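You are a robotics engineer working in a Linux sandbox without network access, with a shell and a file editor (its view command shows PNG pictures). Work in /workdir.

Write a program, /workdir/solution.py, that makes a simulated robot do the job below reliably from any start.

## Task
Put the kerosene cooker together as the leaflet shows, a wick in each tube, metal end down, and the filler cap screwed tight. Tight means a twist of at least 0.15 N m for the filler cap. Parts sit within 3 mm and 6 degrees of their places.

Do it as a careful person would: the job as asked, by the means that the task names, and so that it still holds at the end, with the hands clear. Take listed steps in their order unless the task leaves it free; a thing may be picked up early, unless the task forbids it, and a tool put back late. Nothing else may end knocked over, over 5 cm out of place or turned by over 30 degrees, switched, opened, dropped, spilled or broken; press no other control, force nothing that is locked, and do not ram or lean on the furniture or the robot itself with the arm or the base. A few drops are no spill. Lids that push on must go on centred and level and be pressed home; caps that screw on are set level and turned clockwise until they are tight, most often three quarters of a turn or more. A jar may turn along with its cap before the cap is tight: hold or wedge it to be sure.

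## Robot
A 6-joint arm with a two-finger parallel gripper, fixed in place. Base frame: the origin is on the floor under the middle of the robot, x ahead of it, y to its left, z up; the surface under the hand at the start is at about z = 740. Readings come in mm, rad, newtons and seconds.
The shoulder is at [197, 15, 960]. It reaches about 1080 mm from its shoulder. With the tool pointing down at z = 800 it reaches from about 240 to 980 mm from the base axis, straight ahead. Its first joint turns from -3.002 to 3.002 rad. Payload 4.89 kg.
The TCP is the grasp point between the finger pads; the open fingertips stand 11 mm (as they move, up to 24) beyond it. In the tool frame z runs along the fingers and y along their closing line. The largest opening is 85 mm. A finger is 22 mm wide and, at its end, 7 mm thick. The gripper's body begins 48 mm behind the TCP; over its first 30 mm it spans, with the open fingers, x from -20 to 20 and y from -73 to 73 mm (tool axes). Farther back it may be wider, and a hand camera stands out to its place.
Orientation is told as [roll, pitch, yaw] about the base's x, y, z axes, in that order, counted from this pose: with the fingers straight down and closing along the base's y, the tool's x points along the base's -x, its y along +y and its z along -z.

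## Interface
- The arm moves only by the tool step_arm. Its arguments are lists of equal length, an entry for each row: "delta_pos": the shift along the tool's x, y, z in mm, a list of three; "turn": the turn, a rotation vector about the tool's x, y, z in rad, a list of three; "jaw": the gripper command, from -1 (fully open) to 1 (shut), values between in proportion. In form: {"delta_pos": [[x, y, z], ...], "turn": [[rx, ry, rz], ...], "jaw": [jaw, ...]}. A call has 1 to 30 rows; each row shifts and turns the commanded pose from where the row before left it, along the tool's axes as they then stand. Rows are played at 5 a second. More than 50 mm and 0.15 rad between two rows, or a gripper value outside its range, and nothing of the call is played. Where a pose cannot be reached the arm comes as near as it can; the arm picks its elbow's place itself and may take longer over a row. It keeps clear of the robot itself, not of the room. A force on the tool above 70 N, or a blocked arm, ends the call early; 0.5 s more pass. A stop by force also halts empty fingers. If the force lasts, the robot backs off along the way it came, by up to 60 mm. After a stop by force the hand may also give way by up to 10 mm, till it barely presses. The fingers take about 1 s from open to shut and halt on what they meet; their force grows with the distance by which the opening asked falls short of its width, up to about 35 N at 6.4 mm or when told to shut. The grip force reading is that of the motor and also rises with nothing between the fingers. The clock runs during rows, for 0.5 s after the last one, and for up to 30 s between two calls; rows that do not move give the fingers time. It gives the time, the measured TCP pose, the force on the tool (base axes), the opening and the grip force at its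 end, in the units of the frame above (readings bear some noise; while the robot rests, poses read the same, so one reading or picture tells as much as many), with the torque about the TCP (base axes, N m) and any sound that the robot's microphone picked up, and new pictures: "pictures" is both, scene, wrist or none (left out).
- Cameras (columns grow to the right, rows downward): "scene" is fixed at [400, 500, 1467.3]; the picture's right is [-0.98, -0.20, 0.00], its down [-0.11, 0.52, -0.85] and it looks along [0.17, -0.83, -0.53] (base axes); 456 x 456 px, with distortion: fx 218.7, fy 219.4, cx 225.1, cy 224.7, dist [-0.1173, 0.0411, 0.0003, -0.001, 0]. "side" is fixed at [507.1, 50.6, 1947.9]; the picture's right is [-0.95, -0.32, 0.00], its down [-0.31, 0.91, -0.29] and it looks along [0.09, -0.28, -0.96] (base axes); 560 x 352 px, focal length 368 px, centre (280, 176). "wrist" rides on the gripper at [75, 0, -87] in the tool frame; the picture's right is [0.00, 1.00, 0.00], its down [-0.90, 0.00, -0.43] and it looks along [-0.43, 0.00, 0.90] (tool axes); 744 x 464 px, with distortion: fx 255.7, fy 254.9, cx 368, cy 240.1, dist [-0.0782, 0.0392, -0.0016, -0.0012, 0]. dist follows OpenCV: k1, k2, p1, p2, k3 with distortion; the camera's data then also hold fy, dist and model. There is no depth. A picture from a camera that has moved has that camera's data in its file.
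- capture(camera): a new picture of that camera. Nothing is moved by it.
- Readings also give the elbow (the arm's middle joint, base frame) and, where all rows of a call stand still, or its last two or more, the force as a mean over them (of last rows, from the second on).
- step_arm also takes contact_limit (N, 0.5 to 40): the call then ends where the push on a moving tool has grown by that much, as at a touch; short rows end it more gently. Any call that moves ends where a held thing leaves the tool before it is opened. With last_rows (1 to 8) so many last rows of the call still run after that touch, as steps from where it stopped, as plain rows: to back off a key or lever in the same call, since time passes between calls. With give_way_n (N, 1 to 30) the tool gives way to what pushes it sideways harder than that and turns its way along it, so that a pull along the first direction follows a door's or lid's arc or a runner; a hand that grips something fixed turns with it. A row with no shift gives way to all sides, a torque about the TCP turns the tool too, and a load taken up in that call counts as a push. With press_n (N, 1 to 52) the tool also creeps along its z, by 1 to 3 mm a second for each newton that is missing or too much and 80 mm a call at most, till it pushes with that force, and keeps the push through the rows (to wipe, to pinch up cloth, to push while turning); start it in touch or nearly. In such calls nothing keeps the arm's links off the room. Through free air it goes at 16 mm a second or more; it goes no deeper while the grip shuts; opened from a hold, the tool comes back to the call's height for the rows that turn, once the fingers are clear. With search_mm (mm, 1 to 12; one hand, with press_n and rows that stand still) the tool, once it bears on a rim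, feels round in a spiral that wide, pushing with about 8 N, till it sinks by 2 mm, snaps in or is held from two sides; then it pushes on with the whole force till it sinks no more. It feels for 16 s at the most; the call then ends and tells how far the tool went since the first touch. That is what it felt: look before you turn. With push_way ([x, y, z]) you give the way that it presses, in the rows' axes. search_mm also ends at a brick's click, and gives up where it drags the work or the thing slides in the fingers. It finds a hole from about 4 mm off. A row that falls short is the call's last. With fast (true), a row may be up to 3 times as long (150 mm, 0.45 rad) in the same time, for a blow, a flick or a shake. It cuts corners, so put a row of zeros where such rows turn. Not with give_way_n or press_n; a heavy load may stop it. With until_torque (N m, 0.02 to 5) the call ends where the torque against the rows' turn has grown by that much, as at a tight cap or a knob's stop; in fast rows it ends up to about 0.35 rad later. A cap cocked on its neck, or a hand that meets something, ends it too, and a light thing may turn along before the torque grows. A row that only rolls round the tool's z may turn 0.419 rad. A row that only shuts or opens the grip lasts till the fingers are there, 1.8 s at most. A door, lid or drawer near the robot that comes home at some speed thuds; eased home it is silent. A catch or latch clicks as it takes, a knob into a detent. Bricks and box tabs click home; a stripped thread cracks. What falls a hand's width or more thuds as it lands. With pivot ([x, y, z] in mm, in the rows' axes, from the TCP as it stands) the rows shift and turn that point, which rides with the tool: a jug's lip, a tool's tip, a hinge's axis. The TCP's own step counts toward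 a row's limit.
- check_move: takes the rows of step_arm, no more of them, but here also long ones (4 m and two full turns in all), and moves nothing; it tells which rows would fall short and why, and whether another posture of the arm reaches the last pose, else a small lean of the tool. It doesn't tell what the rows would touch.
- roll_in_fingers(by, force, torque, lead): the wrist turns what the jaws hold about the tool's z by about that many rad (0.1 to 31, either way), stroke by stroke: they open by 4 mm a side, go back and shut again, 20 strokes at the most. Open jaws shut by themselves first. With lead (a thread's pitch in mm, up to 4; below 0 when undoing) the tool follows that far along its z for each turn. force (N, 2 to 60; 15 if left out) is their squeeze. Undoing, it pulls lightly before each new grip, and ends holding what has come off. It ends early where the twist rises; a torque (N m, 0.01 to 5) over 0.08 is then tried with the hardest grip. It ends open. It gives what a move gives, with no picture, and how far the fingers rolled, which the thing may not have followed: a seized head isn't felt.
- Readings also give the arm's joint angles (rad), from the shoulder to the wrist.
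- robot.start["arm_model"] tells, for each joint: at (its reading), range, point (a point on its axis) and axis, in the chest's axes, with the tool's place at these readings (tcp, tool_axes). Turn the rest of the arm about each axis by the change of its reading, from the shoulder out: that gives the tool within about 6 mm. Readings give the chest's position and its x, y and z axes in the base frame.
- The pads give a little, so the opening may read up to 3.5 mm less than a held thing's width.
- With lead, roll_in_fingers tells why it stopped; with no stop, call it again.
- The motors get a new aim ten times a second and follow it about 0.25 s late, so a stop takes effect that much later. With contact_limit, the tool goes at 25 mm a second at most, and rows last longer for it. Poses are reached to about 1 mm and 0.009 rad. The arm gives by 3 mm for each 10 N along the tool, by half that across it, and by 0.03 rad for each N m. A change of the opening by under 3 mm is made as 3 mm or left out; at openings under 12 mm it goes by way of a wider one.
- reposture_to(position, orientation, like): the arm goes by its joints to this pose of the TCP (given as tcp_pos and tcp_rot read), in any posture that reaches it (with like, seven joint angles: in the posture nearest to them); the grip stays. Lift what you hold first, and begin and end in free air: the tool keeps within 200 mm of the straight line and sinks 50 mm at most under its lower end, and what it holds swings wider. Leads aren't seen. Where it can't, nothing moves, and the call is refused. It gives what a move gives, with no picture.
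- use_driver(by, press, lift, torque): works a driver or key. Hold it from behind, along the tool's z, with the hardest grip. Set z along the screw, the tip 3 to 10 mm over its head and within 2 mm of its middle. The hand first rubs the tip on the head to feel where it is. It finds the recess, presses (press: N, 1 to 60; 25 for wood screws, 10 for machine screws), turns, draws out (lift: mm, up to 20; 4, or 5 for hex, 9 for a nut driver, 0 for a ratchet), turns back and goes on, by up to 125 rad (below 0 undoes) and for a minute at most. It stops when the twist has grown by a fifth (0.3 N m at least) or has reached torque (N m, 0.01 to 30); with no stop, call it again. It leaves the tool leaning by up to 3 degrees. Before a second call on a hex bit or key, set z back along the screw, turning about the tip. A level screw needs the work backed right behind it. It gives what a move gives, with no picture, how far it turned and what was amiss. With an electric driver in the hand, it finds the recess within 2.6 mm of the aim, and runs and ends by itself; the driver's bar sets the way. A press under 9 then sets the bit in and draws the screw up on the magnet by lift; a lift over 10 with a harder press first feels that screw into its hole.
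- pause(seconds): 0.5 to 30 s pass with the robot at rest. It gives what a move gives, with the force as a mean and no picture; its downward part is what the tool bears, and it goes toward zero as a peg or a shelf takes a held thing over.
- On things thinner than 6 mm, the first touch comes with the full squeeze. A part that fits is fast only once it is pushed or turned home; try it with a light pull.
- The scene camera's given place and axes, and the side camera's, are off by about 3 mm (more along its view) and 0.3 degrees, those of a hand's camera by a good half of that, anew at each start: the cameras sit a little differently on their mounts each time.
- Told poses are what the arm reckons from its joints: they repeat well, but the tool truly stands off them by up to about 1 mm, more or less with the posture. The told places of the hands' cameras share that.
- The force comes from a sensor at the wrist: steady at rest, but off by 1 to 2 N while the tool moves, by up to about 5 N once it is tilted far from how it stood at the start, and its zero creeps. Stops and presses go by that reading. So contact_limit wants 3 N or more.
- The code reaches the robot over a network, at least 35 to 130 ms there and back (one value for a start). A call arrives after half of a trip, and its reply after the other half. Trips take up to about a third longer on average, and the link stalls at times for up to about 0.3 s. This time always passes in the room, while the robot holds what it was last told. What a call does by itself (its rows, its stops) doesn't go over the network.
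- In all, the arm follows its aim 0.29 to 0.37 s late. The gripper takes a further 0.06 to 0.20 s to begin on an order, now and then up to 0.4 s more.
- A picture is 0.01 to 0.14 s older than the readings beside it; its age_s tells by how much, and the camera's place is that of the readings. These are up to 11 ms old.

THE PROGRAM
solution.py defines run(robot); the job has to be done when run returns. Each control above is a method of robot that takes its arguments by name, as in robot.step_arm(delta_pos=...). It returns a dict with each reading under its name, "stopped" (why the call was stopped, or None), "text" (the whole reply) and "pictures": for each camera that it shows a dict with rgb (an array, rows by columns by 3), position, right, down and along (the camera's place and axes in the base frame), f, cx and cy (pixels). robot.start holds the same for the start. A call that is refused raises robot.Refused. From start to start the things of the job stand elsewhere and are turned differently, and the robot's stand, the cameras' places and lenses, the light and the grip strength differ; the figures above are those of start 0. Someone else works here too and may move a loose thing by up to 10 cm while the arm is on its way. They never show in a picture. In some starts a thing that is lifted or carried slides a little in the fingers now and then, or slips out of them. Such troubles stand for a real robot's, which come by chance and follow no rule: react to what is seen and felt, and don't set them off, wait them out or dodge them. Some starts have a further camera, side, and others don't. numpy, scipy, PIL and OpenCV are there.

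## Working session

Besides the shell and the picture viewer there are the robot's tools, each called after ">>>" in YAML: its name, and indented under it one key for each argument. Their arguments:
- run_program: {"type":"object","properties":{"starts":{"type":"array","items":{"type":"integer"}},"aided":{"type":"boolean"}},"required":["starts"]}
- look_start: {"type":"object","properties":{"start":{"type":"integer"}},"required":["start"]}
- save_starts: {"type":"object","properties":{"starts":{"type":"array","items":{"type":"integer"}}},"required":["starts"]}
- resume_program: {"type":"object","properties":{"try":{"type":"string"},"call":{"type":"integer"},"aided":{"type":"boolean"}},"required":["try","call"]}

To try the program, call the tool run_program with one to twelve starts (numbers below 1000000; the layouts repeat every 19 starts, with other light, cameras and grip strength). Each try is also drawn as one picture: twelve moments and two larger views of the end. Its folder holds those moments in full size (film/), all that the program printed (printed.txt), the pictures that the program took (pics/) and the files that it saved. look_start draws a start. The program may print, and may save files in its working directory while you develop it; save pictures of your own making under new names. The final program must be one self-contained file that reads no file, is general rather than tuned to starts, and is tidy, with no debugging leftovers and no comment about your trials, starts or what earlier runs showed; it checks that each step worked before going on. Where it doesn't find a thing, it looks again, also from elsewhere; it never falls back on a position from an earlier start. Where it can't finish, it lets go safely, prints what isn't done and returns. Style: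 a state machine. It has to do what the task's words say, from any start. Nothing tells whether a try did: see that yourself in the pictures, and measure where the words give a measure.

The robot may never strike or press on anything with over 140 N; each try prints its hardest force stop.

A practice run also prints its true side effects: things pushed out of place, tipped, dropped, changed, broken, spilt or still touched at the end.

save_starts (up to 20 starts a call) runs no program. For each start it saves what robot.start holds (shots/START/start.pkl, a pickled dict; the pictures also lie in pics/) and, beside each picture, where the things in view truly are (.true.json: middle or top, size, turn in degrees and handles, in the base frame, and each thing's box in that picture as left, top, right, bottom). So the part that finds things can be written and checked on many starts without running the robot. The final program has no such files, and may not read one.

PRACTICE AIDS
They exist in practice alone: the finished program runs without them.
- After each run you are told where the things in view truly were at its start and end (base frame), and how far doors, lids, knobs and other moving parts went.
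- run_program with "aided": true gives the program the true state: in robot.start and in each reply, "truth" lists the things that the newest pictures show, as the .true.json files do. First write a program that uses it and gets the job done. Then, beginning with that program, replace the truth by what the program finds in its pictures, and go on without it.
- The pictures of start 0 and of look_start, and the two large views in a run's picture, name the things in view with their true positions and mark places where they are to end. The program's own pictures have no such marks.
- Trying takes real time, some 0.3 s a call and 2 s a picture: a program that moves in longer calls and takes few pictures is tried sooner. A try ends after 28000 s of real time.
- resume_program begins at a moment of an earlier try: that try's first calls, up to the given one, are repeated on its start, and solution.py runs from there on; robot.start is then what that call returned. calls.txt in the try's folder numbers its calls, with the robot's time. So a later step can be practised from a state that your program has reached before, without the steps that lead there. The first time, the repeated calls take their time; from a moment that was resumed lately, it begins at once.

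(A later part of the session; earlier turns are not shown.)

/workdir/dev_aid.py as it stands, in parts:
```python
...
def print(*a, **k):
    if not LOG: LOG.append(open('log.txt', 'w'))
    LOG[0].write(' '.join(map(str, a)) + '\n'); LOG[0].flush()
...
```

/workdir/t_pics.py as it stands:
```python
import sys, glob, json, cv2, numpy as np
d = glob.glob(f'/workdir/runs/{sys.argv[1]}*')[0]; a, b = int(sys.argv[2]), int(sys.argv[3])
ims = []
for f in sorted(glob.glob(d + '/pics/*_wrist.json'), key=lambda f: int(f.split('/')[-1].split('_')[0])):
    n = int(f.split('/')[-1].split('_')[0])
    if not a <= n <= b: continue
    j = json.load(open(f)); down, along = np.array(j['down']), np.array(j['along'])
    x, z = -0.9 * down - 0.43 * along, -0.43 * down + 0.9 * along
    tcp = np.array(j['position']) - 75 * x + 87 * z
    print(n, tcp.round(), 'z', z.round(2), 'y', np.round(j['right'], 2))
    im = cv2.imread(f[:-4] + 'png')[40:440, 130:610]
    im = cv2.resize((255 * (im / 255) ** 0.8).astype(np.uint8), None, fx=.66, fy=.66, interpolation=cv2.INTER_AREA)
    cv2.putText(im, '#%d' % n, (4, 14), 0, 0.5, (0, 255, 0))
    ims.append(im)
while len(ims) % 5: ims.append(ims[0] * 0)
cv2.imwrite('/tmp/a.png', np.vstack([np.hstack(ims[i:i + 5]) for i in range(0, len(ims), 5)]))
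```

```bash
cd /workdir; python3 t_pics.py 042_start267 86 115; cat src/g_job.py | sed -n 1,330p
```

```text
86 [ 749. -332.  887.] z [ 0.   -0.01 -1.  ] y [-0.9  -0.44  0.  ]
94 [ 750. -330.  894.] z [ 0.  0. -1.] y [0.49 0.87 0.  ]
98 [ 509. -229.  853.] z [ 0. -0. -1.] y [-0.57  0.82 -0.  ]
107 [ 553. -272. 1040.] z [-0.  0. -1.] y [ 0.78 -0.62 -0.  ]
109 [ 552. -272. 1040.] z [-0.  0. -1.] y [ 0.68  0.73 -0.  ]
111 [ 552. -273. 1040.] z [-0.  0. -1.] y [-0.69  0.73  0.  ]
115 [ 552. -139.  856.] z [-0.  0. -1.] y [ 0.89 -0.45 -0.01]
# ---------------------------------------------------------------- the job

SWEEPS = [[(540, b, 0) for b in (-65, -40, -15, 10)] + [(800, b, 0) for b in (10, -10, -30, -50)],
          [(760, b, 1.2) for b in (-80, -55, -30, -5, 20, 45)]
          + [(480, b, -1.2) for b in (45, 15, -15, -45, -75)]]
SWEEP_HEIGHT = 330.0
IN_HAND_SLACK = (2.0, 0.5, 0.6, 0.04, 0.015, 0.02)
# How a part may have slid in the fingers (tool axes): across them, or along them within three spans.
SLIDES = [np.array(list(product(xs, np.arange(-2, 2.1, 0.8), zs)))
          for xs, zs in [(np.arange(-12, 12.1, 0.5), [0])]
          + [((-1, 0, 1), np.arange(low, low + 8.6, 0.5)) for low in (-12.5, 4, 12.5)]]
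NUDGES = [(0, 0), (0, 0), (0, 0), (3, 0), (-3, 0), (0, 2), (0, -2)]
CAP_PITCH, CAP_TORQUE, CAP_SINKS = 2.3, 0.35, 4.5
MOST_SETBACKS = 16


class Job:
    """The state machine: each state is a method that returns the next one."""

    def __init__(self, robot):
        self.arm = Arm(robot)
        self.bench = Bench(self.arm)
        self.mount = Pose()              # the camera's true place in the frame of its told one
        self.views, self.sweeps = [], 0  # of the table as it was at first
        self.to_do = list(LEAFLET_ORDER)
        self.part = self.seat = None     # the part in hand or next, and its place on the tank
        self.grip = self.held = None     # the tool in the part's frame; the part in the tool's
        self.rest = None                 # where the part can be set down
        self.turning = False             # whether the grip is one to stand a fallen part up
        self.tight = False
        self.wanted, self.leads, self.searches = None, [], 0
        self.pull = None                 # the way to draw the wanted thing nearer
        self.setbacks = self.misses = 0
        self.trouble = None

    def run(self):
        state, last_resorts = self.survey, {self.give_up: self.retreat, self.retreat: self.report}
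        while state:
            try:
                state = state()
            except Exception as error:
                state = last_resorts.get(state) or self.setback(f"a step failed ({error!r})", self.resume)

    # -- moving and looking

    def look(self):
        if self.held:
            self.part.pose = self.arm.pose * self.held
        return View(self.arm.picture(), self.mount, self.arm.pose, self.arm.width)

    def travel(self, goal):
        """Goes over everything to goal and feels its way down; False if it was stopped."""
        arm, bench = self.arm, self.bench
        cloud, load = hand_points(max(arm.width, arm.opening)), self.part if self.held else None
        if self.held:
            cloud = np.vstack([cloud, self.held.at(self.part.kind.points())])
        z = max(bench.safe_height(pose, cloud, load) for pose in (arm.aim, goal))
        rise, (low, top) = bench.way_up(arm.aim, z), bench.way_up(goal, z)
        pace = 25 if load and load.kind is RING else 40
        way = [*rise, *map(bench.within_reach, arm.line(rise[1], top, pace - 1, 0.125)[:-1]), top]
        if top.p[2] < goal.p[2] + 2:
            return arm.move(*way[:-1], goal, step=pace, rest=2)
        return arm.move(*way, step=pace) and arm.move(low, goal, step=12, rest=2, contact_limit=10)

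    def look_from(self, place, height, yaw):
        """A picture from that height over a place, or from as much higher as things demand."""
        bench, lean = self.bench, -np.arcsin(self.arm.pose.R[2, 0]) if self.held else 0.0
        goal = Pose([*place[:2], TABLE + height], pointing(yaw, lean))
        if self.held:
            cloud = self.held.at(self.part.kind.points())
            goal.p[2] = max(goal.p[2], bench.safe_height(goal, cloud, self.part))
        while bench.gaps([bench.within_reach(goal)], hand_points(self.arm.width), self.part).min() < 15:
            goal.p[2] += 15
        self.travel(bench.within_reach(goal))
        return self.look()

    def look_around(self, place, height=300):
        return [self.look_from(place, height, self.arm.outward(place) + roll) for roll in (-1.5, 0, 1.5)]

    def sweep(self, stations):
        return [self.look_from(self.arm.hub + radius * heading(np.radians(degrees)), SWEEP_HEIGHT,
                               np.radians(degrees) + roll) for radius, degrees, roll in stations]

    def chart(self, views, places, margin):
        return Chart(views, np.min(places, 0) - margin, np.max(places, 0) + margin)

    def lost_hold(self):
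        return self.held is not None and (self.arm.let_slip or self.arm.width < self.part.kind.width * 0.4)

    def setback(self, trouble, state):
        """Reports what went wrong and goes on with state, unless too much has."""
        print(f"Setback: {trouble}.")
        self.log("!! " + trouble)
        self.trouble, self.setbacks = trouble, self.setbacks + 1
        return state if self.setbacks <= MOST_SETBACKS else self.give_up

    def out_of_reach(self, thing):
        self.wanted, self.pull = thing, self.bench.way_to_draw(thing)
        return self.setback(f"the {thing.kind.name} is out of reach", self.draw_in if self.pull else self.give_up)

    def seek(self, thing, *leads):
        """The state that starts a search for a thing, at the leads first."""
        self.wanted, self.leads, self.searches = thing, list(leads), 0
        return self.inspect

    def seek_round_hand(self, thing):
        """The state that starts such a search after a look at what may be in the hand's way."""
        self.seek(thing)
        return self.review

    def tank_moved(self):
        return self.setback("the tank was not where it was seen", self.seek(self.bench.tank))

    def interrupted(self):
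        """The state after a move that did not come to its end."""
        if self.lost_hold():
            return self.setback(f"the {self.part.kind.name} slipped out", self.recover)
        return self.setback("the hand met something", self.seek_round_hand(self.bench.tank))

    def resume(self):
        """The state to go on with after a search."""
        if self.held:
            return self.interrupted() if self.lost_hold() else self.set_down if self.turning else self.carry
        if self.part and self.part.base is self.bench.tank:
            return self.check
        return self.choose if self.bench.ground is not None else self.survey

    # -- taking stock

    def survey(self):
        """Sweeps over the table, a new way each time, and finds the tank."""
        if self.sweeps == len(SWEEPS):
            return self.give_up
        if not self.views:
            self.arm.move(*self.bench.way_up(self.arm.aim, TABLE + SWEEP_HEIGHT))
        self.views += self.sweep(SWEEPS[self.sweeps])
        self.sweeps += 1
        if self.bench.tank:
            return self.take_stock
        pose = self.chart(self.views, [v.tool.p for v in self.views], 350).find(Thing(TANK), [])
        if not pose:
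            return self.setback("the tank was not found", self.survey)
        self.bench.tank = Thing(TANK, pose)
        self.bench.things.append(self.bench.tank)
        return self.calibrate

    def calibrate(self):
        """Measures the tank, and how the camera sits on its mount, from five sides."""
        tank, middle = self.bench.tank, self.arm.outward(self.bench.tank.pose.p)
        views = [self.look_from(tank.pose.p, height, middle + roll)
                 for height, roll in ((270, 1.57), (270, -1.57), (200, -1.7), (200, 0), (200, 1.7))]
        changes = shifts(6, 1)
        pose = tank.pose.shifted(changes[scan(views, tank, tank.pose, changes).argmax()])
        fit = Fit(views, tank, pose, (5, 5, 0, 0.002, 0.002, 0.05), (), (6, 4, 3, 2, 1.5, 1.5),
                  mount=self.mount, mount_slack=(3, 3, 3, 0.004, 0.004, 0.004))
        self.log("calibrate", fit=fit, thing=tank)
        if min(Fit([view], tank, fit.pose, (0.3,) * 3 + (0,) * 3, (), (1.5,)).quality for view in views) < 0.25:
            pose = self.chart(self.look_around(tank.pose.p), [tank.pose.p], 260).find(tank, [])
            tank.place(pose or tank.pose)
            return self.setback("the tank was not where it was seen", self.calibrate)
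        self.mount = fit.mount
        tank.place(upright(fit.pose.p, fit.pose.yaw))
        for view in self.views:
            view.camera = view.told * self.mount
        return self.take_stock

    def take_stock(self):
        """Finds the parts and holders in the pictures of the sweeps; after the last, a faint likeness will do."""
        bench = self.bench
        chart = self.chart(self.views, [v.tool.p for v in self.views], 350)
        missing = []
        for kind in [k for k in PLAINEST_FIRST if all(t.kind is not k for t in bench.things)]:
            thing = Thing(kind)
            stored, places = STORES.get(kind, (None, []))
            for place in places:
                Thing(stored).put_on(thing, place)
            pose = chart.find(thing, bench.things, share=0.3 if self.sweeps == len(SWEEPS) else 1.0)
            if pose:
                thing.place(pose)
                bench.things += [thing] + thing.riders
                self.log("found " + kind.name, at=pose.p)
            else:
                missing.append(kind.name)
        if missing:
            return self.setback(f"the {' and the '.join(missing)} could not be found", self.survey)
        bench.mark_ground()
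        self.setbacks = 0
        return self.choose

    # -- taking a part

    def choose(self):
        """Picks the next part, its seat and a grip that suits both."""
        if not self.to_do:
            return self.retreat
        kind, bench, hub = self.to_do[0], self.bench, self.arm.hub
        taken = [t.seat.p for t in bench.tank.riders if t.kind is kind]
        free = [s for s in kind.seats if all(apart(s.p, p) > 10 for p in taken)]
        self.seat = max(free, key=lambda s: apart(bench.tank.pose.at(s.p), hub))
        self.part = min(bench.loose(kind), key=lambda t: (t.base is not None, apart(t.pose.p, hub)))
        self.turning = self.part.pose.tumbled
        if self.turning:
            return self.setback(f"the {kind.name} has fallen over", self.plan_turn)
        if (kind is RING or (kind is LEG and not taken)) and self.setbacks < 4:
            self.wanted = bench.loose(RING)[0]
            self.pull = bench.way_to_draw(self.wanted)
            if self.pull:
                return self.setback("the top ring is hard to reach", self.draw_in)
        cost, pose, self.grip = bench.choose_grip(self.part, self.seat)
        if np.isinf(cost) or (kind is CAP and not bench.over_neck()):
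            return self.out_of_reach(bench.tank if pose else self.part)
        self.part.pose = pose
        self.log("choose " + kind.name, cost=cost, lean=np.arccos(-self.grip.R[2, 2]), roll=self.arm.posture(self.part.pose * self.grip).roll)
        return self.approach

    def plan_turn(self):
        """Picks a grip on the fallen part, or first makes room for one."""
        cost, way = self.bench.way_to_turn(self.part)
        if cost > DOUBTFUL:
            self.wanted, self.pull = self.part, self.bench.way_to_shove(self.part, cost)
            if self.pull:
                self.bench.blocked.append(self.pull[1])
                return self.setback(f"the {self.part.kind.name} lies too close to other things", self.draw_in)
        if not way:
            return self.give_up
        self.part.pose, self.grip, self.rest = way
        self.log("choose turn", lean=-np.arcsin((way[0] * way[1]).R[2, 0]), tilts=np.degrees([way[0].tilt, way[2].tilt]), rest=way[2].p)
        return self.approach

    def stood_off(self, tool):
        """The tool's pose before it goes for a grip, and after it has let go."""
        if self.turning:
            return tool * Pose(-STANDOFF * Z)
        return tool.shifted(hover_over(self.part.kind, self.grip) * self.part.pose.R[:, 2])

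    def approach(self):
        self.arm.opening = self.part.kind.opening
        if not self.travel(self.stood_off(self.part.pose * self.grip)):
            return self.interrupted()
        return self.grasp if self.part.perched else self.locate

    def locate(self):
        """Measures the part from right before the fingers."""
        part, kind = self.part, self.part.kind
        fit = fit_on_table([self.look()], part, part.pose, self.bench.others(part), shifts(7, 0.7))
        self.log("locate", fit=fit, thing=part)
        if fit.quality < (0.25 if self.turning else 0.35):
            return self.setback(f"the {kind.name} was not where it was seen", self.seek(part.base or part))
        part.pose = fit.pose
        return self.grasp

    def grasp(self):
        arm, part, kind = self.arm, self.part, self.part.kind
        goal = part.pose * self.grip
        over = self.stood_off(goal)
        arm.move(over)
        arm.settle(over, tip_reach(kind.width) * Z)
        arm.feel(goal.p - over.p, 5)
        self.log("down", err=arm.pose.p - goal.p)
        if (kind is RING and not part.perched) or (self.turning and kind in (WICK, LEG)):
            # So little of it stands over the table that the fingertips have to touch that first.
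            arm.feel(-9 * Z, 3, step=1)
            self.log("table")
            arm.move(arm.aim.shifted(Z))
        elif kind is RING:
            arm.feel(-4 * part.pose.R[:, 2], 3, step=1)
        if kind is RING:
            arm.grip(kind.width - 8)
        if np.linalg.norm(arm.pose.p - goal.p) < 6 and arm.width > kind.width - 4:
            arm.grip(0)
        self.log("shut")
        if not max(kind.width - (10 if self.turning else 4), 1) < arm.width < kind.width + 4:
            arm.grip(kind.opening)
            arm.move(over)
            again = self.retake if part.perched else self.seek_round_hand(part.base or part)
            return self.setback(f"the fingers missed the {kind.name}", again)
        self.held = arm.pose.inv() * part.pose
        self.held.p[1] = self.grip.inv().p[1]
        if not self.turning:
            self.rest = upright(next(self.bench.free_places(part)), part.pose.yaw) if part.perched else part.pose
        self.misses, part.handled = 0, True
        part.take_off()
        return self.resume if arm.move(arm.aim.shifted(24 * Z), step=8) else self.interrupted()

    # -- setting it in

    def over_seat(self, height):
        """The tool's pose with the held part that high over its seat."""
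        return (self.bench.tank.pose * self.seat).shifted(height * Z) * self.held.inv()

    def off_seat(self):
        """Where the held part is, seen from its seat."""
        return (self.bench.tank.pose * self.seat).inv() * self.arm.pose * self.held

    def carry(self):
        bench, kind = self.bench, self.part.kind
        seats = spun(self.seat, kind)
        costs = bench.seat_costs(self.part, seats, self.held)
        if np.isinf(costs.min()) or (kind is CAP and not bench.over_neck()):
            return self.setback(f"the {kind.name} cannot be set in with this grip", self.set_down)
        self.seat = seats[np.argmin(costs)]
        low = self.over_seat(kind.entry + 14)
        goal = bench.way_up(low, self.over_seat(bench.hover(self.part, self.seat)).p[2])[0]
        self.log("carry", cost=min(costs), roll=self.arm.posture(goal).roll)
        return self.aim if self.travel(goal) and not self.lost_hold() else self.interrupted()

    def measure_hold(self, view):
        """Finds how the part sits in the fingers; it is left as it was if it hardly shows."""
        part, tool, others = self.part, self.arm.pose, self.bench.others(self.part)
        pads = tool * Pose((tip_reach(part.kind.width) - 6) * Z)
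        reaches = (5, 3, 2, 1.5) if part.kind in (OUTER, SHIELD) else (3, 2, 1.5)

        starts = [np.zeros(3)]
        # On a wick, a slide along the fingers only shows by touch.
        for slides in SLIDES[:1] if part.kind is WICK else SLIDES:
            middle = slides.mean(0)
            evidence = scan([view], part, part.pose.shifted(tool.R @ middle), (slides - middle) @ tool.R.T, others)
            for _ in range(2 if middle[2] else 3):
                starts.append(slides[evidence.argmax()])
                evidence[np.linalg.norm(slides - starts[-1], axis=1) < 3] = -1

        def merit(fit):
            slide = np.abs((fit.pose.p - part.pose.p) @ tool.R)
            return fit.quality - 0.06 * (slide[0] > 3) - 0.1 * (slide[2] > 3)

        fit = max((Fit([view], part, part.pose.shifted(tool.R @ start), IN_HAND_SLACK, others, reaches, pads)
                   for start in starts), key=merit)
        self.log("in hand", fit=fit, thing=part, frame=tool)
        if fit.quality > 0.3 and fit.spread[0] < 1.2:
            part.pose, self.held = fit.pose, tool.inv() * fit.pose
```

View /tmp/a.png

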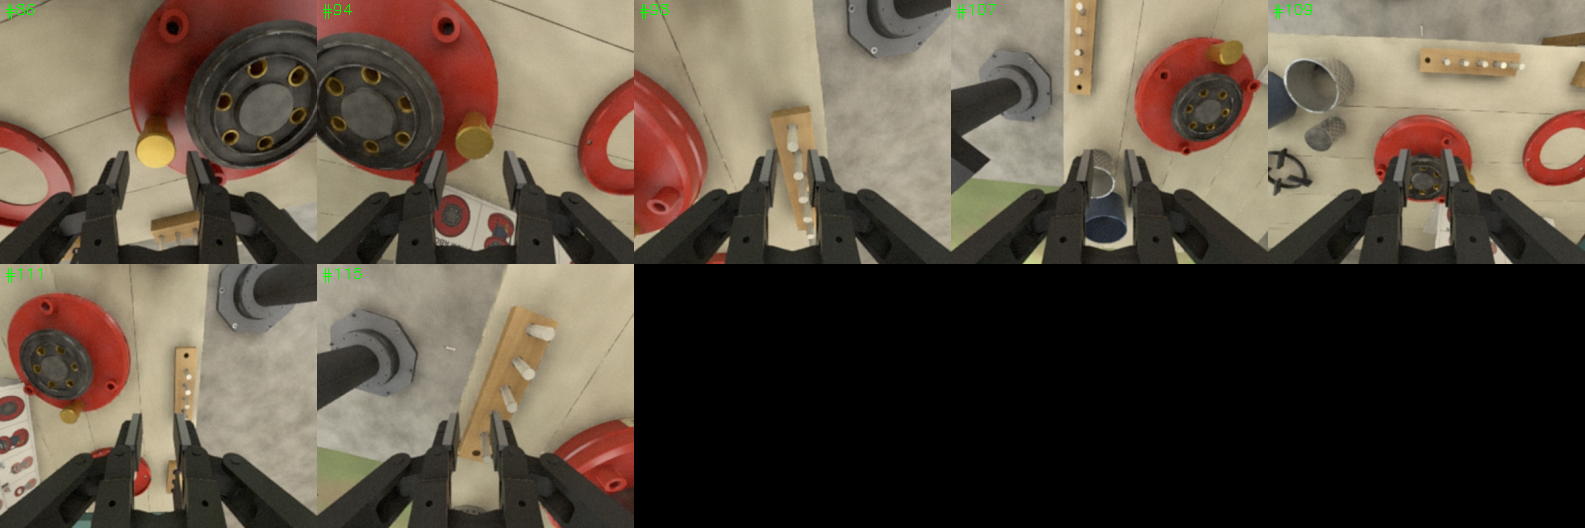

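```bash
cd /workdir; cat t_six3.py; python3 t_six.py 041 042; cp /tmp/a.png /tmp/six.png; python3 -c "
import cv2; print(cv2.imread('/tmp/six.png').shape)"
```

```text
# for each unaided try: the check pictures after the fifth and the sixth wick, side by side
import sys, glob, json, cv2, numpy as np
ims = []
for d in sorted(p for k in sys.argv[1:] for p in glob.glob(f'/workdir/runs/{k}*')):
    roll = max(int(l.split()[0]) for l in open(d + '/calls.txt') if 'roll_in' in l)
    P = []
    for f in sorted(glob.glob(d + '/pics/*_wrist.json'), key=lambda f: int(f.split('/')[-1].split('_')[0])):
        j = json.load(open(f)); down, along = np.array(j['down']), np.array(j['along'])
        x, z = -0.9 * down - 0.43 * along, -0.43 * down + 0.9 * along
        P.append((int(f.split('/')[-1].split('_')[0]), f[:-4] + 'png', np.array(j['position']) - 75 * x + 87 * z))
    tank = P[-1][2][:2]
    low = [p for p in P if p[0] > roll + 4]
    near = [np.linalg.norm(p[2][:2] - tank) < 75 for p in low]
    ends = [i for i in range(len(low) - 1) if near[i] and not near[i + 1] and low[i][2][2] < 925]
    print(d[-12:], [(low[i][0], int(low[i][2][2])) for i in ends])
    i = ends[-2]
    im = cv2.imread(low[i][1])[90:410, 180:560]
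    im = (255 * (im / 255) ** 0.8).astype(np.uint8)
    cv2.putText(im, d.split('/')[-1] + ' #%d' % low[i][0], (4, 14), 0, 0.5, (0, 255, 0))
    ims.append(im)
while len(ims) % 4: ims.append(ims[0] * 0)
cv2.imwrite('/tmp/a.png', np.vstack([np.hstack(ims[i:i + 4]) for i in range(0, len(ims), 4)]))
(1280, 1520, 3)
```

View /tmp/six.png

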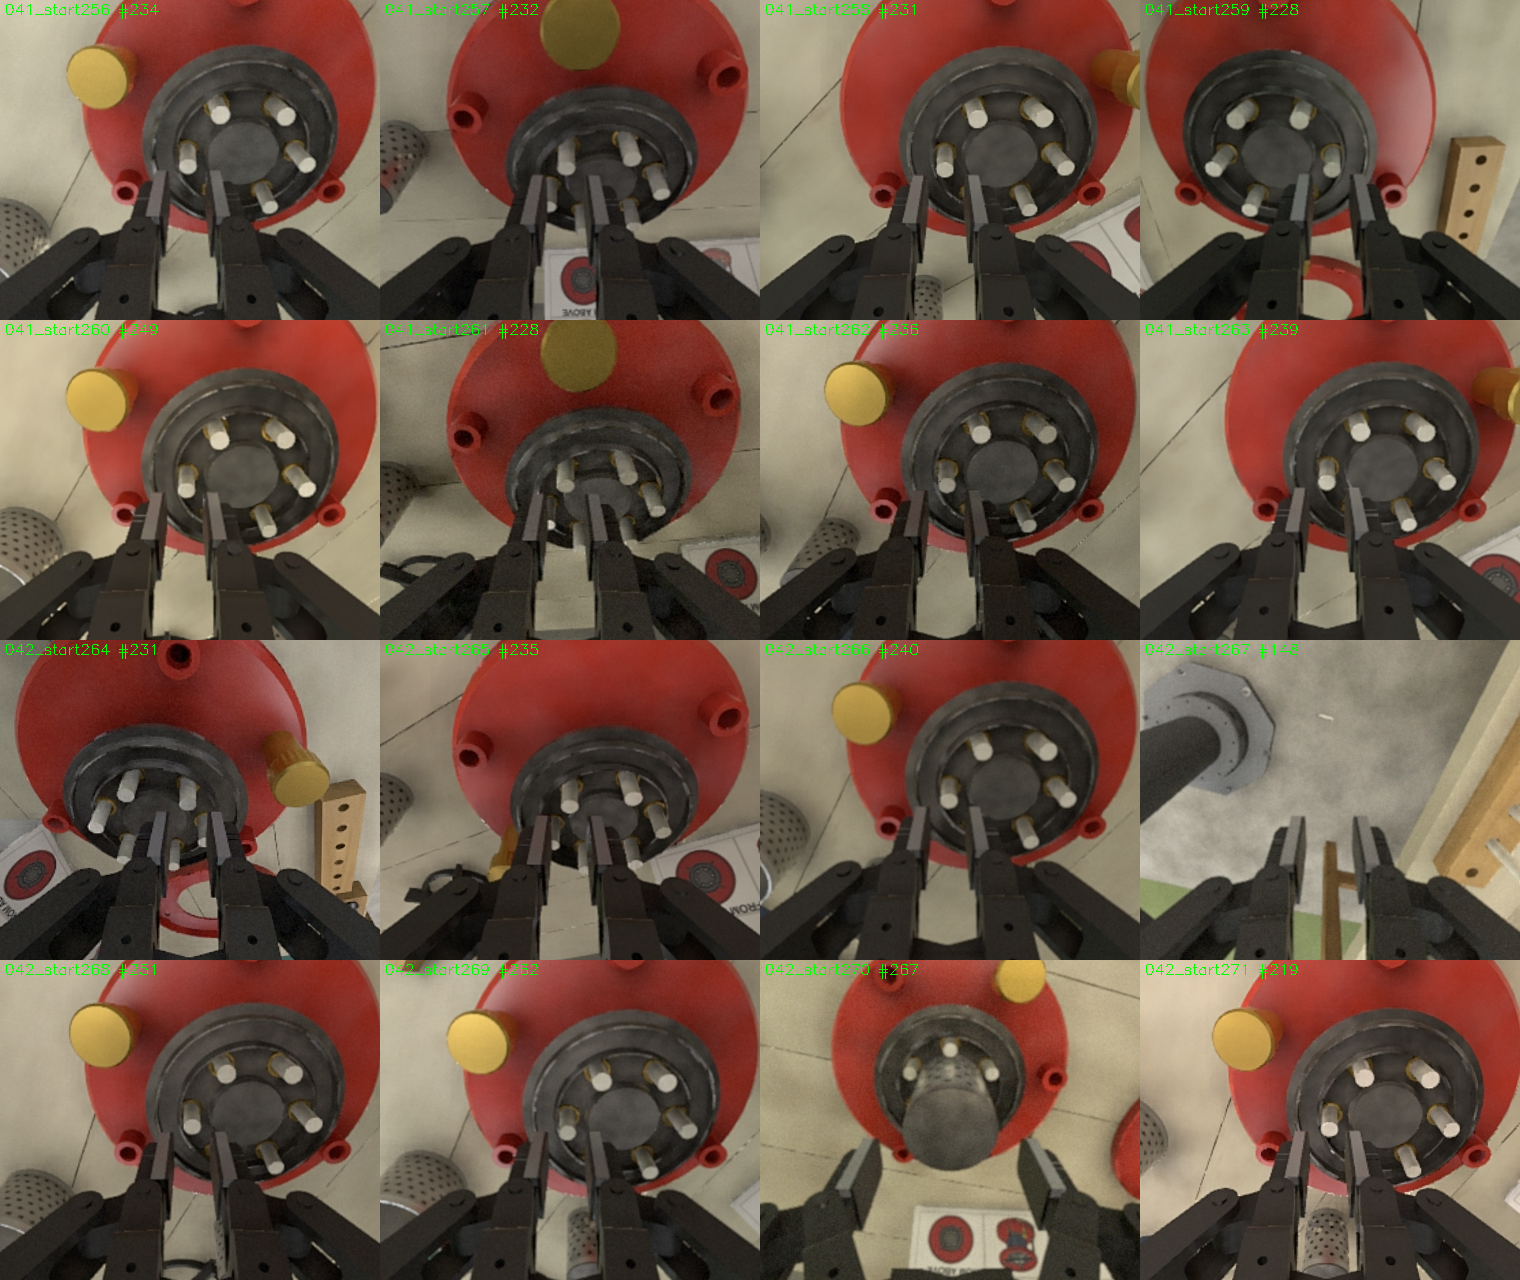

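```bash
cd /workdir; mkdir -p /tmp/hold; sed -e "s#for d in sorted(p for k in sys.argv\[1:\] for p in glob.glob(f'/workdir/runs/{k}\*')):#for d in sorted(p for k in sys.argv[1:] for p in glob.glob(f'/workdir/runs/{k}*') if 'start267' not in p):#" t_six3.py > /tmp/hold/t.py; python3 /tmp/hold/t.py 041 042 | cut -c1-160
```

```text
041_start256 [(122, 900), (141, 901), (163, 901), (185, 900), (209, 903), (234, 900)]
041_start257 [(120, 900), (142, 900), (163, 901), (186, 901), (211, 901), (232, 899)]
041_start258 [(117, 900), (139, 900), (164, 901), (187, 901), (210, 901), (231, 901)]
041_start259 [(115, 901), (138, 900), (160, 902), (184, 900), (206, 900), (228, 901)]
041_start260 [(134, 901), (156, 900), (178, 903), (202, 904), (225, 900), (249, 901)]
041_start261 [(116, 901), (142, 901), (165, 901), (187, 901), (210, 901), (228, 899)]
041_start262 [(119, 901), (143, 901), (164, 901), (190, 901), (214, 900), (236, 901)]
041_start263 [(128, 900), (147, 900), (168, 900), (189, 900), (217, 900), (239, 900)]
042_start264 [(118, 901), (139, 901), (161, 901), (183, 900), (205, 900)]
042_start265 [(110, 902), (134, 900), (157, 900), (183, 901), (210, 900), (235, 901)]
042_start266 [(120, 900), (144, 901), (170, 900), (192, 900), (216, 901), (240, 901)]
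042_start268 [(139, 901), (162, 900), (185, 900), (208, 902), (228, 901), (251, 900)]
042_start269 [(158, 901), (178, 901), (201, 901), (221, 900), (242, 900), (262, 900)]
042_start270 [(124, 902), (148, 901), (172, 904), (196, 901), (223, 901), (246, 900)]
042_start271 [(111, 905), (131, 900), (155, 901), (176, 901), (197, 901), (219, 901)]
```

View /tmp/a.png

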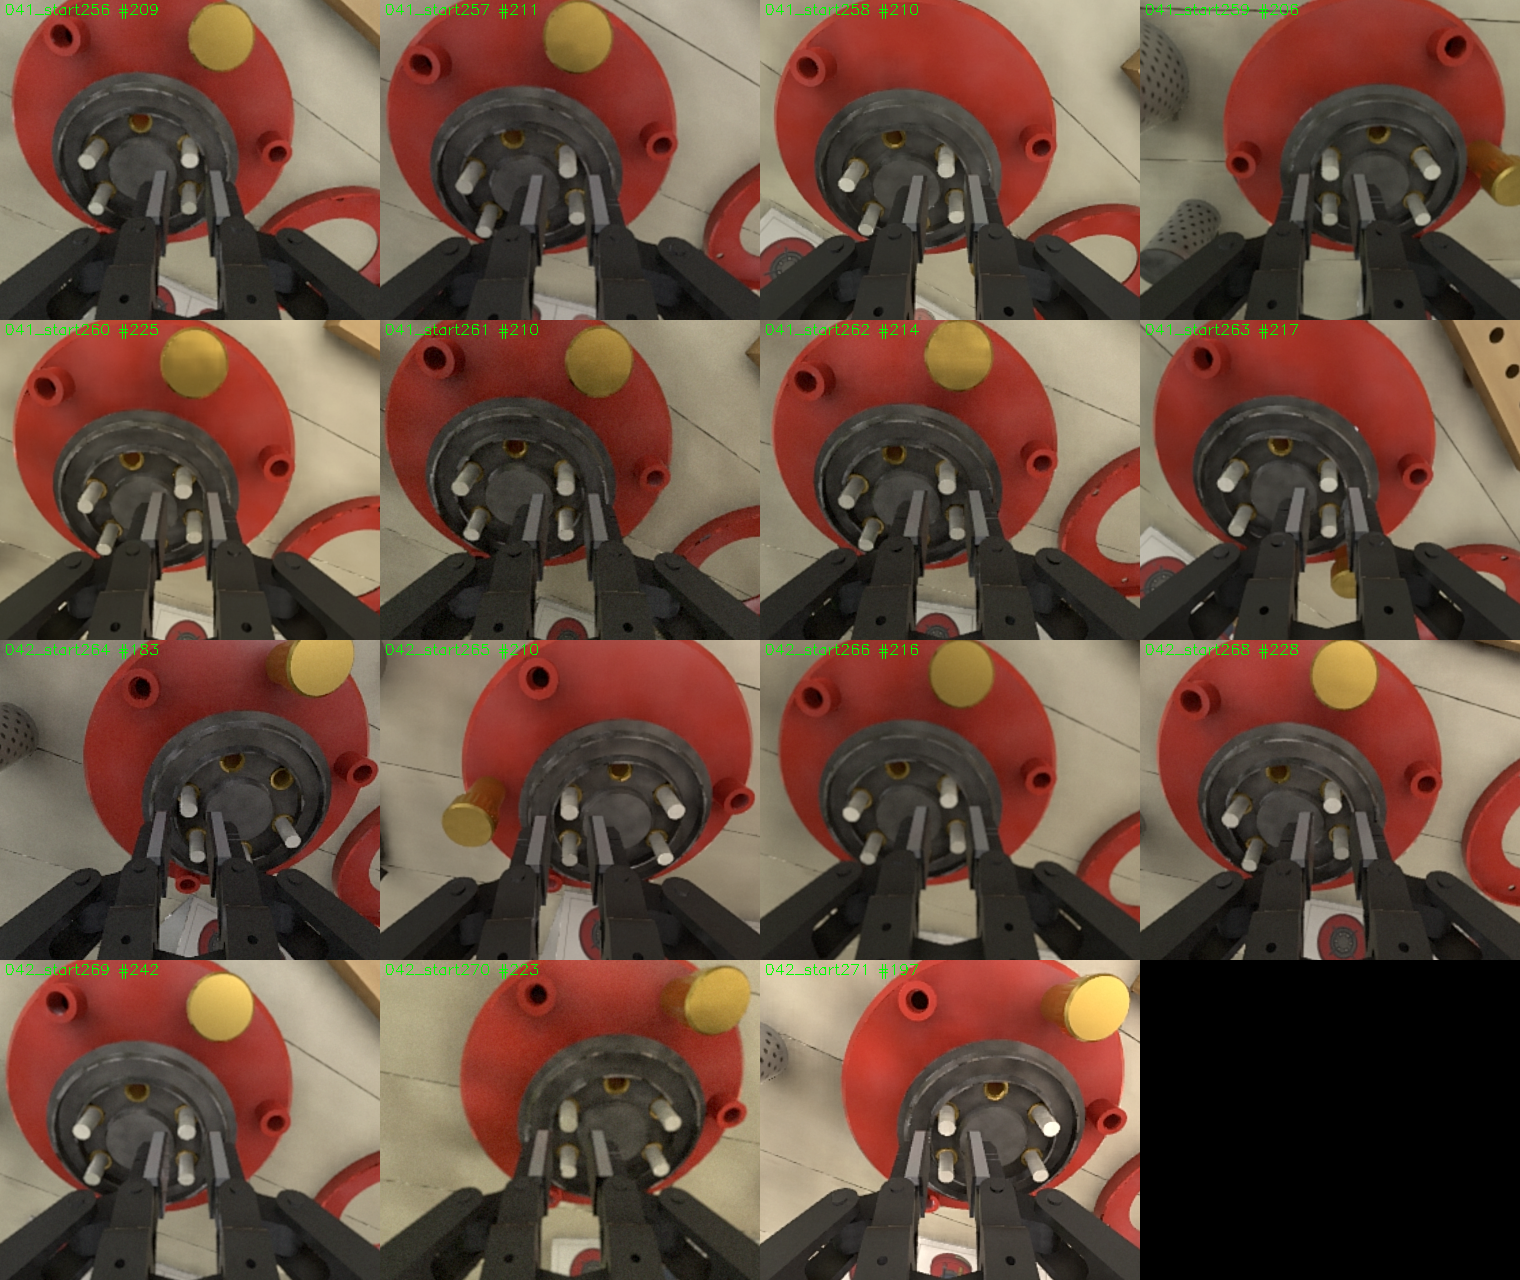

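```bash
cd /workdir; md5sum solution.py
```

```text
cc4372ba4e8d9ba51a29f05d19d939be  solution.py
```

>>> run_program:
  starts: [272,273,274,275,276,277,278,279]

```text
start 272: the program ran to its end; ended at 884 s after 412 calls; force stops 0; side effects: none; picture: runs/043_start272/film.png
truly, at the start (base frame, mm): stove tank middle [780.0, -209.0, 791.0], turned 48.0 degrees; stove wick middle [775.0, 111.0, 777.0], turned -132.0 degrees; stove wick middle [752.0, 86.0, 777.0], turned -132.0 degrees; stove wick middle [729.0, 60.0, 777.0], turned -132.0 degrees; stove wick middle [706.0, 35.0, 777.0], turned -132.0 degrees; stove wick middle [683.0, 10.0, 777.0], turned -132.0 degrees; stove wick middle [661.0, -15.0, 777.0], turned -132.0 degrees; inner burner sleeve middle [672.0, -398.0, 782.0], turned -110.0 degrees; outer burner sleeve middle [513.0, -251.0, 780.0], turned -135.0 degrees; heat shield middle [370.0, -401.0, 785.0], turned -141.0 degrees; stove leg middle [962.0, 277.0, 828.0], turned -136.0 degrees; stove leg middle [930.0, 245.0, 828.0], turned -136.0 degrees; stove leg middle [897.0, 214.0, 828.0], turned -136.0 degrees; top ring middle [992.0, 7.0, 749.0], turned -114.0 degrees; pot grate middle [546.0, -551.0, 754.0], turned 178.0 degrees; fuel strainer middle [610.0, -109.0, 754.0], turned 13.0 degrees
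truly, at the end (base frame, mm): stove tank middle [780.0, -209.0, 791.0], turned 48.0 degrees; stove wick middle [769.0, -175.0, 826.0], turned 169.0 degrees; stove wick middle [756.0, -236.0, 826.0], turned 157.0 degrees; inner burner sleeve middle [780.0, -210.0, 877.0], turned -91.0 degrees; outer burner sleeve middle [781.0, -208.0, 875.0], turned -119.0 degrees; heat shield middle [780.0, -209.0, 880.0], turned -93.0 degrees; stove leg middle [705.0, -142.0, 875.0], turned -163.0 degrees; stove leg middle [759.0, -307.0, 875.0], turned -102.0 degrees; stove leg middle [875.0, -178.0, 875.0], turned -172.0 degrees; top ring middle [780.0, -209.0, 949.0], turned 168.0 degrees; pot grate middle [779.0, -208.0, 952.0], turned -87.0 degrees; leaflet middle [1137.0, -273.0, 873.0], turned -125.0 degrees; wick holder middle [717.0, 48.0, 753.0], turned -132.0 degrees
Setback: the heat shield was not where it was seen.
The cooker is put together and its filler cap is tight.

start 273: the program ran to its end; ended at 826 s after 377 calls; force stops 0; side effects: none; picture: runs/043_start273/film.png
truly, at the start (base frame, mm): stove tank middle [803.0, -184.0, 791.0], turned 47.0 degrees; stove wick middle [771.0, 94.0, 777.0], turned -137.0 degrees; stove wick middle [746.0, 70.0, 777.0], turned -137.0 degrees; stove wick middle [721.0, 47.0, 777.0], turned -137.0 degrees; stove wick middle [696.0, 24.0, 777.0], turned -137.0 degrees; inner burner sleeve middle [607.0, -332.0, 782.0], turned 159.0 degrees; outer burner sleeve middle [453.0, -264.0, 780.0], turned -48.0 degrees; heat shield middle [294.0, -510.0, 785.0], turned -105.0 degrees; stove leg middle [930.0, 192.0, 828.0], turned -151.0 degrees; stove leg middle [891.0, 170.0, 828.0],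 turned -151.0 degrees; stove leg middle [852.0, 148.0, 828.0], turned -151.0 degrees; top ring middle [1048.0, -12.0, 749.0], turned -142.0 degrees; pot grate middle [706.0, -500.0, 754.0], turned 98.0 degrees; fuel strainer middle [619.0, -138.0, 754.0], turned 1.0 degrees; filler cap middle [588.0, -215.0, 748.0], turned -144.0 degrees
truly, at the end (base frame, mm): stove tank middle [803.0, -184.0, 791.0], turned 47.0 degrees; stove wick middle [767.0, -177.0, 826.0], turned 124.0 degrees; stove wick middle [792.0, -150.0, 826.0], turned 167.0 degrees; stove wick middle [779.0, -211.0, 826.0], turned 157.0 degrees; stove wick middle [813.0, -219.0, 826.0], turned -152.0 degrees; inner burner sleeve middle [803.0, -184.0, 878.0], turned 178.0 degrees; outer burner sleeve middle [803.0, -185.0, 875.0], turned -29.0 degrees; heat shield middle [802.0, -185.0, 880.0], turned -57.0 degrees; stove leg middle [729.0, -117.0, 875.0], turned -172.0 degrees; stove leg middle [781.0, -282.0, 875.0], turned -111.0 degrees; stove leg middle [898.0, -154.0, 875.0], turned -177.0 degrees; top ring middle [801.0, -185.0, 949.0], turned -72.0 degrees; pot grate middle [802.0, -184.0, 951.0], turned -177.0 degrees; fuel strainer middle [875.0, -250.0, 828.0], turned 5.0 degrees; filler cap middle [875.0, -251.0, 839.0], turned -142.0 degrees; wick holder middle [709.0, 36.0, 753.0], turned -137.0 degrees
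The cooker is put together and its filler cap is tight.

start 274: the program ran to its end; ended at 866 s after 402 calls; force stops 0; side effects: none; picture: runs/043_start274/film.png
truly, at the start (base frame, mm): stove tank middle [839.0, -223.0, 791.0], turned 148.0 degrees; inner burner sleeve middle [614.0, -304.0, 782.0], turned -39.0 degrees; outer burner sleeve middle [514.0, -354.0, 780.0], turned -45.0 degrees; heat shield middle [411.0, -461.0, 785.0], turned -115.0 degrees; stove leg middle [950.0, 182.0, 828.0], turned -136.0 degrees; stove leg middle [918.0, 150.0, 828.0], turned -136.0 degrees; stove leg middle [886.0, 119.0, 828.0], turned -136.0 degrees; top ring middle [1077.0, 12.0, 749.0], turned 166.0 degrees; pot grate middle [612.0, -626.0, 754.0], turned -4.0 degrees; fuel strainer middle [661.0, -117.0, 754.0], turned -44.0 degrees; filler cap middle [625.0, -177.0, 748.0], turned -43.0 degrees
truly, at the end (base frame, mm): stove tank middle [839.0, -223.0, 791.0], turned 148.0 degrees; stove wick middle [809.0, -204.0, 826.0], turned -62.0 degrees; stove wick middle [838.0, -259.0, 826.0], turned -162.0 degrees; inner burner sleeve middle [840.0, -224.0, 877.0], turned -41.0 degrees; outer burner sleeve middle [839.0, -224.0, 875.0], turned -18.0 degrees; heat shield middle [839.0, -223.0, 880.0], turned -77.0 degrees; stove leg middle [793.0, -135.0, 875.0], turned 177.0 degrees; stove leg middle [786.0, -308.0, 875.0], turned -123.0 degrees; stove leg middle [939.0, -227.0, 875.0], turned -152.0 degrees; top ring middle [838.0, -224.0, 949.0], turned 148.0 degrees; pot grate middle [839.0, -224.0, 952.0], turned 103.0 degrees; fuel strainer middle [891.0, -141.0, 828.0], turned -76.0 degrees; filler cap middle [891.0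, -140.0, 839.0], turned -9.0 degrees; wick holder middle [751.0, 2.0, 753.0], turned -129.0 degrees; leaflet middle [1175.0, -324.0, 873.0], turned -143.0 degrees
Setback: the top ring is hard to reach.
The cooker is put together and its filler cap is tight.

start 275: the program ran to its end; ended at 813 s after 372 calls; force stops 0; side effects: none; picture: runs/043_start275/film.png
truly, at the start (base frame, mm): stove tank middle [669.0, -283.0, 791.0], turned -132.0 degrees; stove wick middle [688.0, 12.0, 777.0], turned -136.0 degrees; stove wick middle [664.0, -12.0, 777.0], turned -136.0 degrees; stove wick middle [640.0, -35.0, 777.0], turned -136.0 degrees; stove wick middle [616.0, -59.0, 777.0], turned -136.0 degrees; stove wick middle [591.0, -83.0, 777.0], turned -136.0 degrees; stove wick middle [567.0, -107.0, 777.0], turned -136.0 degrees; inner burner sleeve middle [521.0, -489.0, 782.0], turned -51.0 degrees; outer burner sleeve middle [378.0, -383.0, 780.0], turned -163.0 degrees; heat shield middle [246.0, -523.0, 785.0], turned -18.0 degrees; stove leg middle [822.0, 148.0, 828.0], turned -130.0 degrees; stove leg middle [793.0, 114.0, 828.0], turned -130.0 degrees; stove leg middle [764.0, 79.0, 828.0], turned -130.0 degrees; top ring middle [912.0, -103.0, 749.0], turned -36.0 degrees; pot grate middle [605.0, -662.0, 754.0], turned 38.0 degrees; fuel strainer middle [482.0, -348.0, 754.0], turned -145.0 degrees
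truly, at the end (base frame, mm): stove tank middle [669.0, -283.0, 791.0], turned -132.0 degrees; stove wick middle [635.0, -275.0, 826.0], turned 138.0 degrees; stove wick middle [659.0, -249.0, 826.0], turned 158.0 degrees; stove wick middle [645.0, -310.0, 826.0], turned 168.0 degrees; inner burner sleeve middle [669.0, -283.0, 877.0], turned -22.0 degrees; outer burner sleeve middle [669.0, -283.0, 875.0], turned -136.0 degrees; heat shield middle [669.0, -283.0, 880.0], turned 30.0 degrees; stove leg middle [574.0, -313.0, 875.0], turned -132.0 degrees; stove leg middle [691.0, -185.0, 875.0], turned 118.0 degrees; stove leg middle [743.0, -350.0, 875.0], turned 127.0 degrees; top ring middle [670.0, -282.0, 949.0], turned -12.0 degrees; pot grate middle [670.0, -283.0, 951.0], turned 93.0 degrees; filler cap middle [597.0, -217.0, 839.0], turned -171.0 degrees; wick holder middle [628.0, -47.0, 753.0], turned -136.0 degrees; leaflet middle [1080.0, -313.0, 873.0], turned -139.0 degrees
The cooker is put together and its filler cap is tight.

start 276: the program ran to its end; ended at 776 s after 376 calls; force stops 0; side effects: none; picture: runs/043_start276/film.png
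truly, at the start (base frame, mm): stove tank middle [767.0, -388.0, 791.0], turned -129.0 degrees; stove wick middle [805.0, -44.0, 777.0], turned -139.0 degrees; stove wick middle [779.0, -66.0, 777.0], turned -139.0 degrees; stove wick middle [753.0, -88.0, 777.0], turned -139.0 degrees; stove wick middle [702.0, -133.0, 777.0], turned -139.0 degrees; stove wick middle [677.0, -155.0, 777.0], turned -139.0 degrees; inner burner sleeve middle [637.0, -551.0, 782.0], turned -125.0 degrees; outer burner sleeve middle [438.0, -462.0, 780.0], turned -11.0 degrees; heat shield middle [324.0, -574.0, 785.0], turned -42.0 degrees; stove leg middle [899.0, 70.0, 828.0], turned -129.0 degrees; stove leg middle [870.0, 35.0, 828.0], turned -129.0 degrees; stove leg middle [842.0, 0.0, 828.0], turned -129.0 degrees; top ring middle [998.0, -126.0, 749.0], turned -44.0 degrees; pot grate middle [518.0, -684.0, 754.0], turned -102.0 degrees; fuel strainer middle [560.0, -420.0, 754.0], turned -138.0 degrees; filler cap middle [659.0, -224.0, 748.0], turned 70.0 degrees
truly, at the end (base frame, mm): stove tank middle [767.0, -388.0, 791.0], turned -129.0 degrees; stove wick middle [732.0, -383.0, 826.0], turned 161.0 degrees; stove wick middle [755.0, -354.0, 826.0], turned 171.0 degrees; stove wick middle [745.0, -416.0, 826.0], turned 161.0 degrees; inner burner sleeve middle [768.0, -389.0, 877.0], turned -115.0 degrees; outer burner sleeve middle [767.0, -389.0, 875.0], turned 9.0 degrees; heat shield middle [767.0, -389.0, 880.0], turned 0.0 degrees; stove leg middle [674.0, -424.0, 875.0], turned -120.0 degrees; stove leg middle [784.0, -289.0, 875.0], turned 120.0 degrees; stove leg middle [845.0, -452.0, 875.0], turned 170.0 degrees; top ring middle [767.0, -389.0,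 949.0], turned -129.0 degrees; pot grate middle [767.0, -389.0, 951.0], turned 6.0 degrees; fuel strainer middle [691.0, -327.0, 828.0], turned -153.0 degrees; filler cap middle [691.0, -327.0, 839.0], turned 74.0 degrees; leaflet middle [1097.0, -531.0, 873.0], turned -134.0 degrees; wick holder middle [741.0, -99.0, 753.0], turned -139.0 degrees
The cooker is put together and its filler cap is tight.

start 277: the program ran to its end; ended at 817 s after 372 calls; force stops 0; side effects: none; picture: runs/043_start277/film.png
truly, at the start (base frame, mm): stove tank middle [733.0, -175.0, 791.0], turned 124.0 degrees; stove wick middle [803.0, 167.0, 777.0], turned -136.0 degrees; stove wick middle [779.0, 143.0, 777.0], turned -136.0 degrees; stove wick middle [754.0, 120.0, 777.0], turned -136.0 degrees; stove wick middle [730.0, 96.0, 777.0], turned -136.0 degrees; stove wick middle [705.0, 73.0, 777.0], turned -136.0 degrees; stove wick middle [680.0, 49.0, 777.0], turned -136.0 degrees; inner burner sleeve middle [684.0, -451.0, 782.0], turned -157.0 degrees; outer burner sleeve middle [434.0, -274.0, 780.0], turned -7.0 degrees; heat shield middle [334.0, -455.0, 785.0], turned -163.0 degrees; stove leg middle [925.0, 276.0, 828.0], turned -134.0 degrees; stove leg middle [893.0, 244.0, 828.0], turned -134.0 degrees; stove leg middle [862.0, 212.0, 828.0], turned -134.0 degrees; top ring middle [965.0, 32.0, 749.0], turned -66.0 degrees; pot grate middle [551.0, -588.0, 754.0], turned 11.0 degrees; fuel strainer middle [509.0, -150.0, 754.0], turned -47.0 degrees
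truly, at the end (base frame, mm): stove tank middle [733.0, -175.0, 791.0], turned 124.0 degrees; stove wick middle [698.0, -179.0, 826.0], turned 134.0 degrees; stove wick middle [713.0, -146.0, 826.0], turned 174.0 degrees; stove wick middle [718.0, -208.0, 826.0], turned 174.0 degrees; inner burner sleeve middle [734.0, -176.0, 877.0], turned -132.0 degrees; outer burner sleeve middle [734.0, -175.0, 875.0], turned 28.0 degrees; heat shield middle [734.0, -176.0, 880.0], turned -120.0 degrees; stove leg middle [651.0, -232.0, 875.0], turned -126.0 degrees; stove leg middle [726.0, -76.0, 875.0], turned 134.0 degrees; stove leg middle [824.0, -219.0, 875.0], turned 144.0 degrees; top ring middle [733.0, -176.0, 949.0], turned -116.0 degrees; pot grate middle [733.0, -175.0, 951.0], turned 80.0 degrees; fuel strainer middle [815.0, -121.0, 828.0], turned -38.0 degrees; filler cap middle [814.0, -120.0, 839.0], turned -81.0 degrees; leaflet middle [1031.0, -310.0, 873.0], turned -140.0 degrees; wick holder middle [742.0, 108.0, 753.0], turned -136.0 degrees
The cooker is put together and its filler cap is tight.

start 278: the program ran to its end; ended at 786 s after 361 calls; force stops 0; side effects: none; picture: runs/043_start278/film.png
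truly, at the start (base frame, mm): stove tank middle [753.0, -292.0, 791.0], turned 137.0 degrees; stove wick middle [712.0, -57.0, 777.0], turned -130.0 degrees; stove wick middle [690.0, -83.0, 777.0], turned -130.0 degrees; stove wick middle [668.0, -109.0, 777.0], turned -130.0 degrees; stove wick middle [646.0, -135.0, 777.0], turned -130.0 degrees; inner burner sleeve middle [704.0, -512.0, 782.0], turned -163.0 degrees; outer burner sleeve middle [561.0, -407.0, 780.0], turned -137.0 degrees; heat shield middle [373.0, -459.0, 785.0], turned 97.0 degrees; stove leg middle [975.0, 210.0, 828.0], turned -138.0 degrees; stove leg middle [941.0, 179.0, 828.0], turned -138.0 degrees; stove leg middle [908.0, 149.0, 828.0], turned -138.0 degrees; top ring middle [970.0, -60.0, 749.0], turned -131.0 degrees; pot grate middle [498.0, -655.0, 754.0], turned -61.0 degrees; fuel strainer middle [579.0, -201.0, 754.0], turned -133.0 degrees; filler cap middle [497.0, -273.0, 748.0], turned -123.0 degrees
truly, at the end (base frame, mm): stove tank middle [753.0, -292.0, 791.0], turned 137.0 degrees; stove wick middle [726.0, -268.0, 826.0], turned -73.0 degrees; stove wick middle [718.0, -303.0, 826.0], turned 136.0 degrees; stove wick middle [745.0, -327.0, 826.0], turned -174.0 degrees; inner burner sleeve middle [753.0, -293.0, 877.0], turned -146.0 degrees; outer burner sleeve middle [752.0, -293.0, 875.0], turned -123.0 degrees; heat shield middle [752.0, -292.0, 880.0], turned 131.0 degrees; stove leg middle [724.0, -196.0, 875.0], turned 166.0 degrees; stove leg middle [684.0, -365.0, 875.0], turned -134.0 degrees; stove leg middle [850.0, -316.0, 875.0], turned 156.0 degrees; top ring middle [752.0, -292.0, 949.0], turned -103.0 degrees; pot grate middle [752.0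, -293.0, 951.0], turned 1.0 degrees; fuel strainer middle [820.0, -221.0, 828.0], turned -116.0 degrees; filler cap middle [820.0, -221.0, 839.0], turned -70.0 degrees; wick holder middle [701.0, -70.0, 753.0], turned -130.0 degrees; leaflet middle [1146.0, -354.0, 873.0], turned -135.0 degrees
The cooker is put together and its filler cap is tight.

start 279: the program ran to its end; ended at 852 s after 390 calls; force stops 0; side effects: none; picture: runs/043_start279/film.png
truly, at the start (base frame, mm): stove tank middle [804.0, -291.0, 791.0], turned -130.0 degrees; stove wick middle [857.0, 32.0, 777.0], turned -134.0 degrees; stove wick middle [833.0, 8.0, 777.0], turned -134.0 degrees; stove wick middle [809.0, -16.0, 777.0], turned -134.0 degrees; stove wick middle [785.0, -40.0, 777.0], turned -134.0 degrees; stove wick middle [762.0, -65.0, 777.0], turned -134.0 degrees; stove wick middle [738.0, -89.0, 777.0], turned -134.0 degrees; inner burner sleeve middle [835.0, -580.0, 782.0], turned 98.0 degrees; outer burner sleeve middle [543.0, -392.0, 780.0], turned -120.0 degrees; heat shield middle [412.0, -525.0, 785.0], turned -135.0 degrees; stove leg middle [1018.0, 128.0, 828.0], turned -137.0 degrees; stove leg middle [985.0, 97.0, 828.0], turned -137.0 degrees; stove leg middle [952.0, 67.0, 828.0], turned -137.0 degrees; top ring middle [1050.0, -112.0, 749.0], turned -54.0 degrees; pot grate middle [665.0, -687.0, 754.0], turned -102.0 degrees; fuel strainer middle [705.0, -136.0, 754.0], turned -119.0 degrees
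truly, at the end (base frame, mm): stove tank middle [804.0, -291.0, 791.0], turned -130.0 degrees; stove wick middle [792.0, -258.0, 826.0], turned 160.0 degrees; stove wick middle [816.0, -325.0, 826.0], turned -140.0 degrees; inner burner sleeve middle [804.0, -292.0, 877.0], turned 109.0 degrees; outer burner sleeve middle [803.0, -292.0, 875.0], turned -101.0 degrees; heat shield middle [804.0, -291.0, 880.0], turned -106.0 degrees; stove leg middle [710.0, -326.0, 875.0], turned -140.0 degrees; stove leg middle [821.0, -192.0, 875.0], turned 130.0 degrees; stove leg middle [881.0, -356.0, 875.0], turned 171.0 degrees; top ring middle [804.0, -292.0, 949.0], turned -10.0 degrees; pot grate middle [804.0, -291.0, 951.0], turned -84.0 degrees; fuel strainer middle [729.0, -229.0, 828.0], turned -52.0 degrees; filler cap middle [728.0, -229.0, 839.0], turned 13.0 degrees; wick holder middle [797.0, -28.0, 753.0], turned -134.0 degrees
Setback: the top ring is hard to reach.
The cooker is put together and its filler cap is tight.
```

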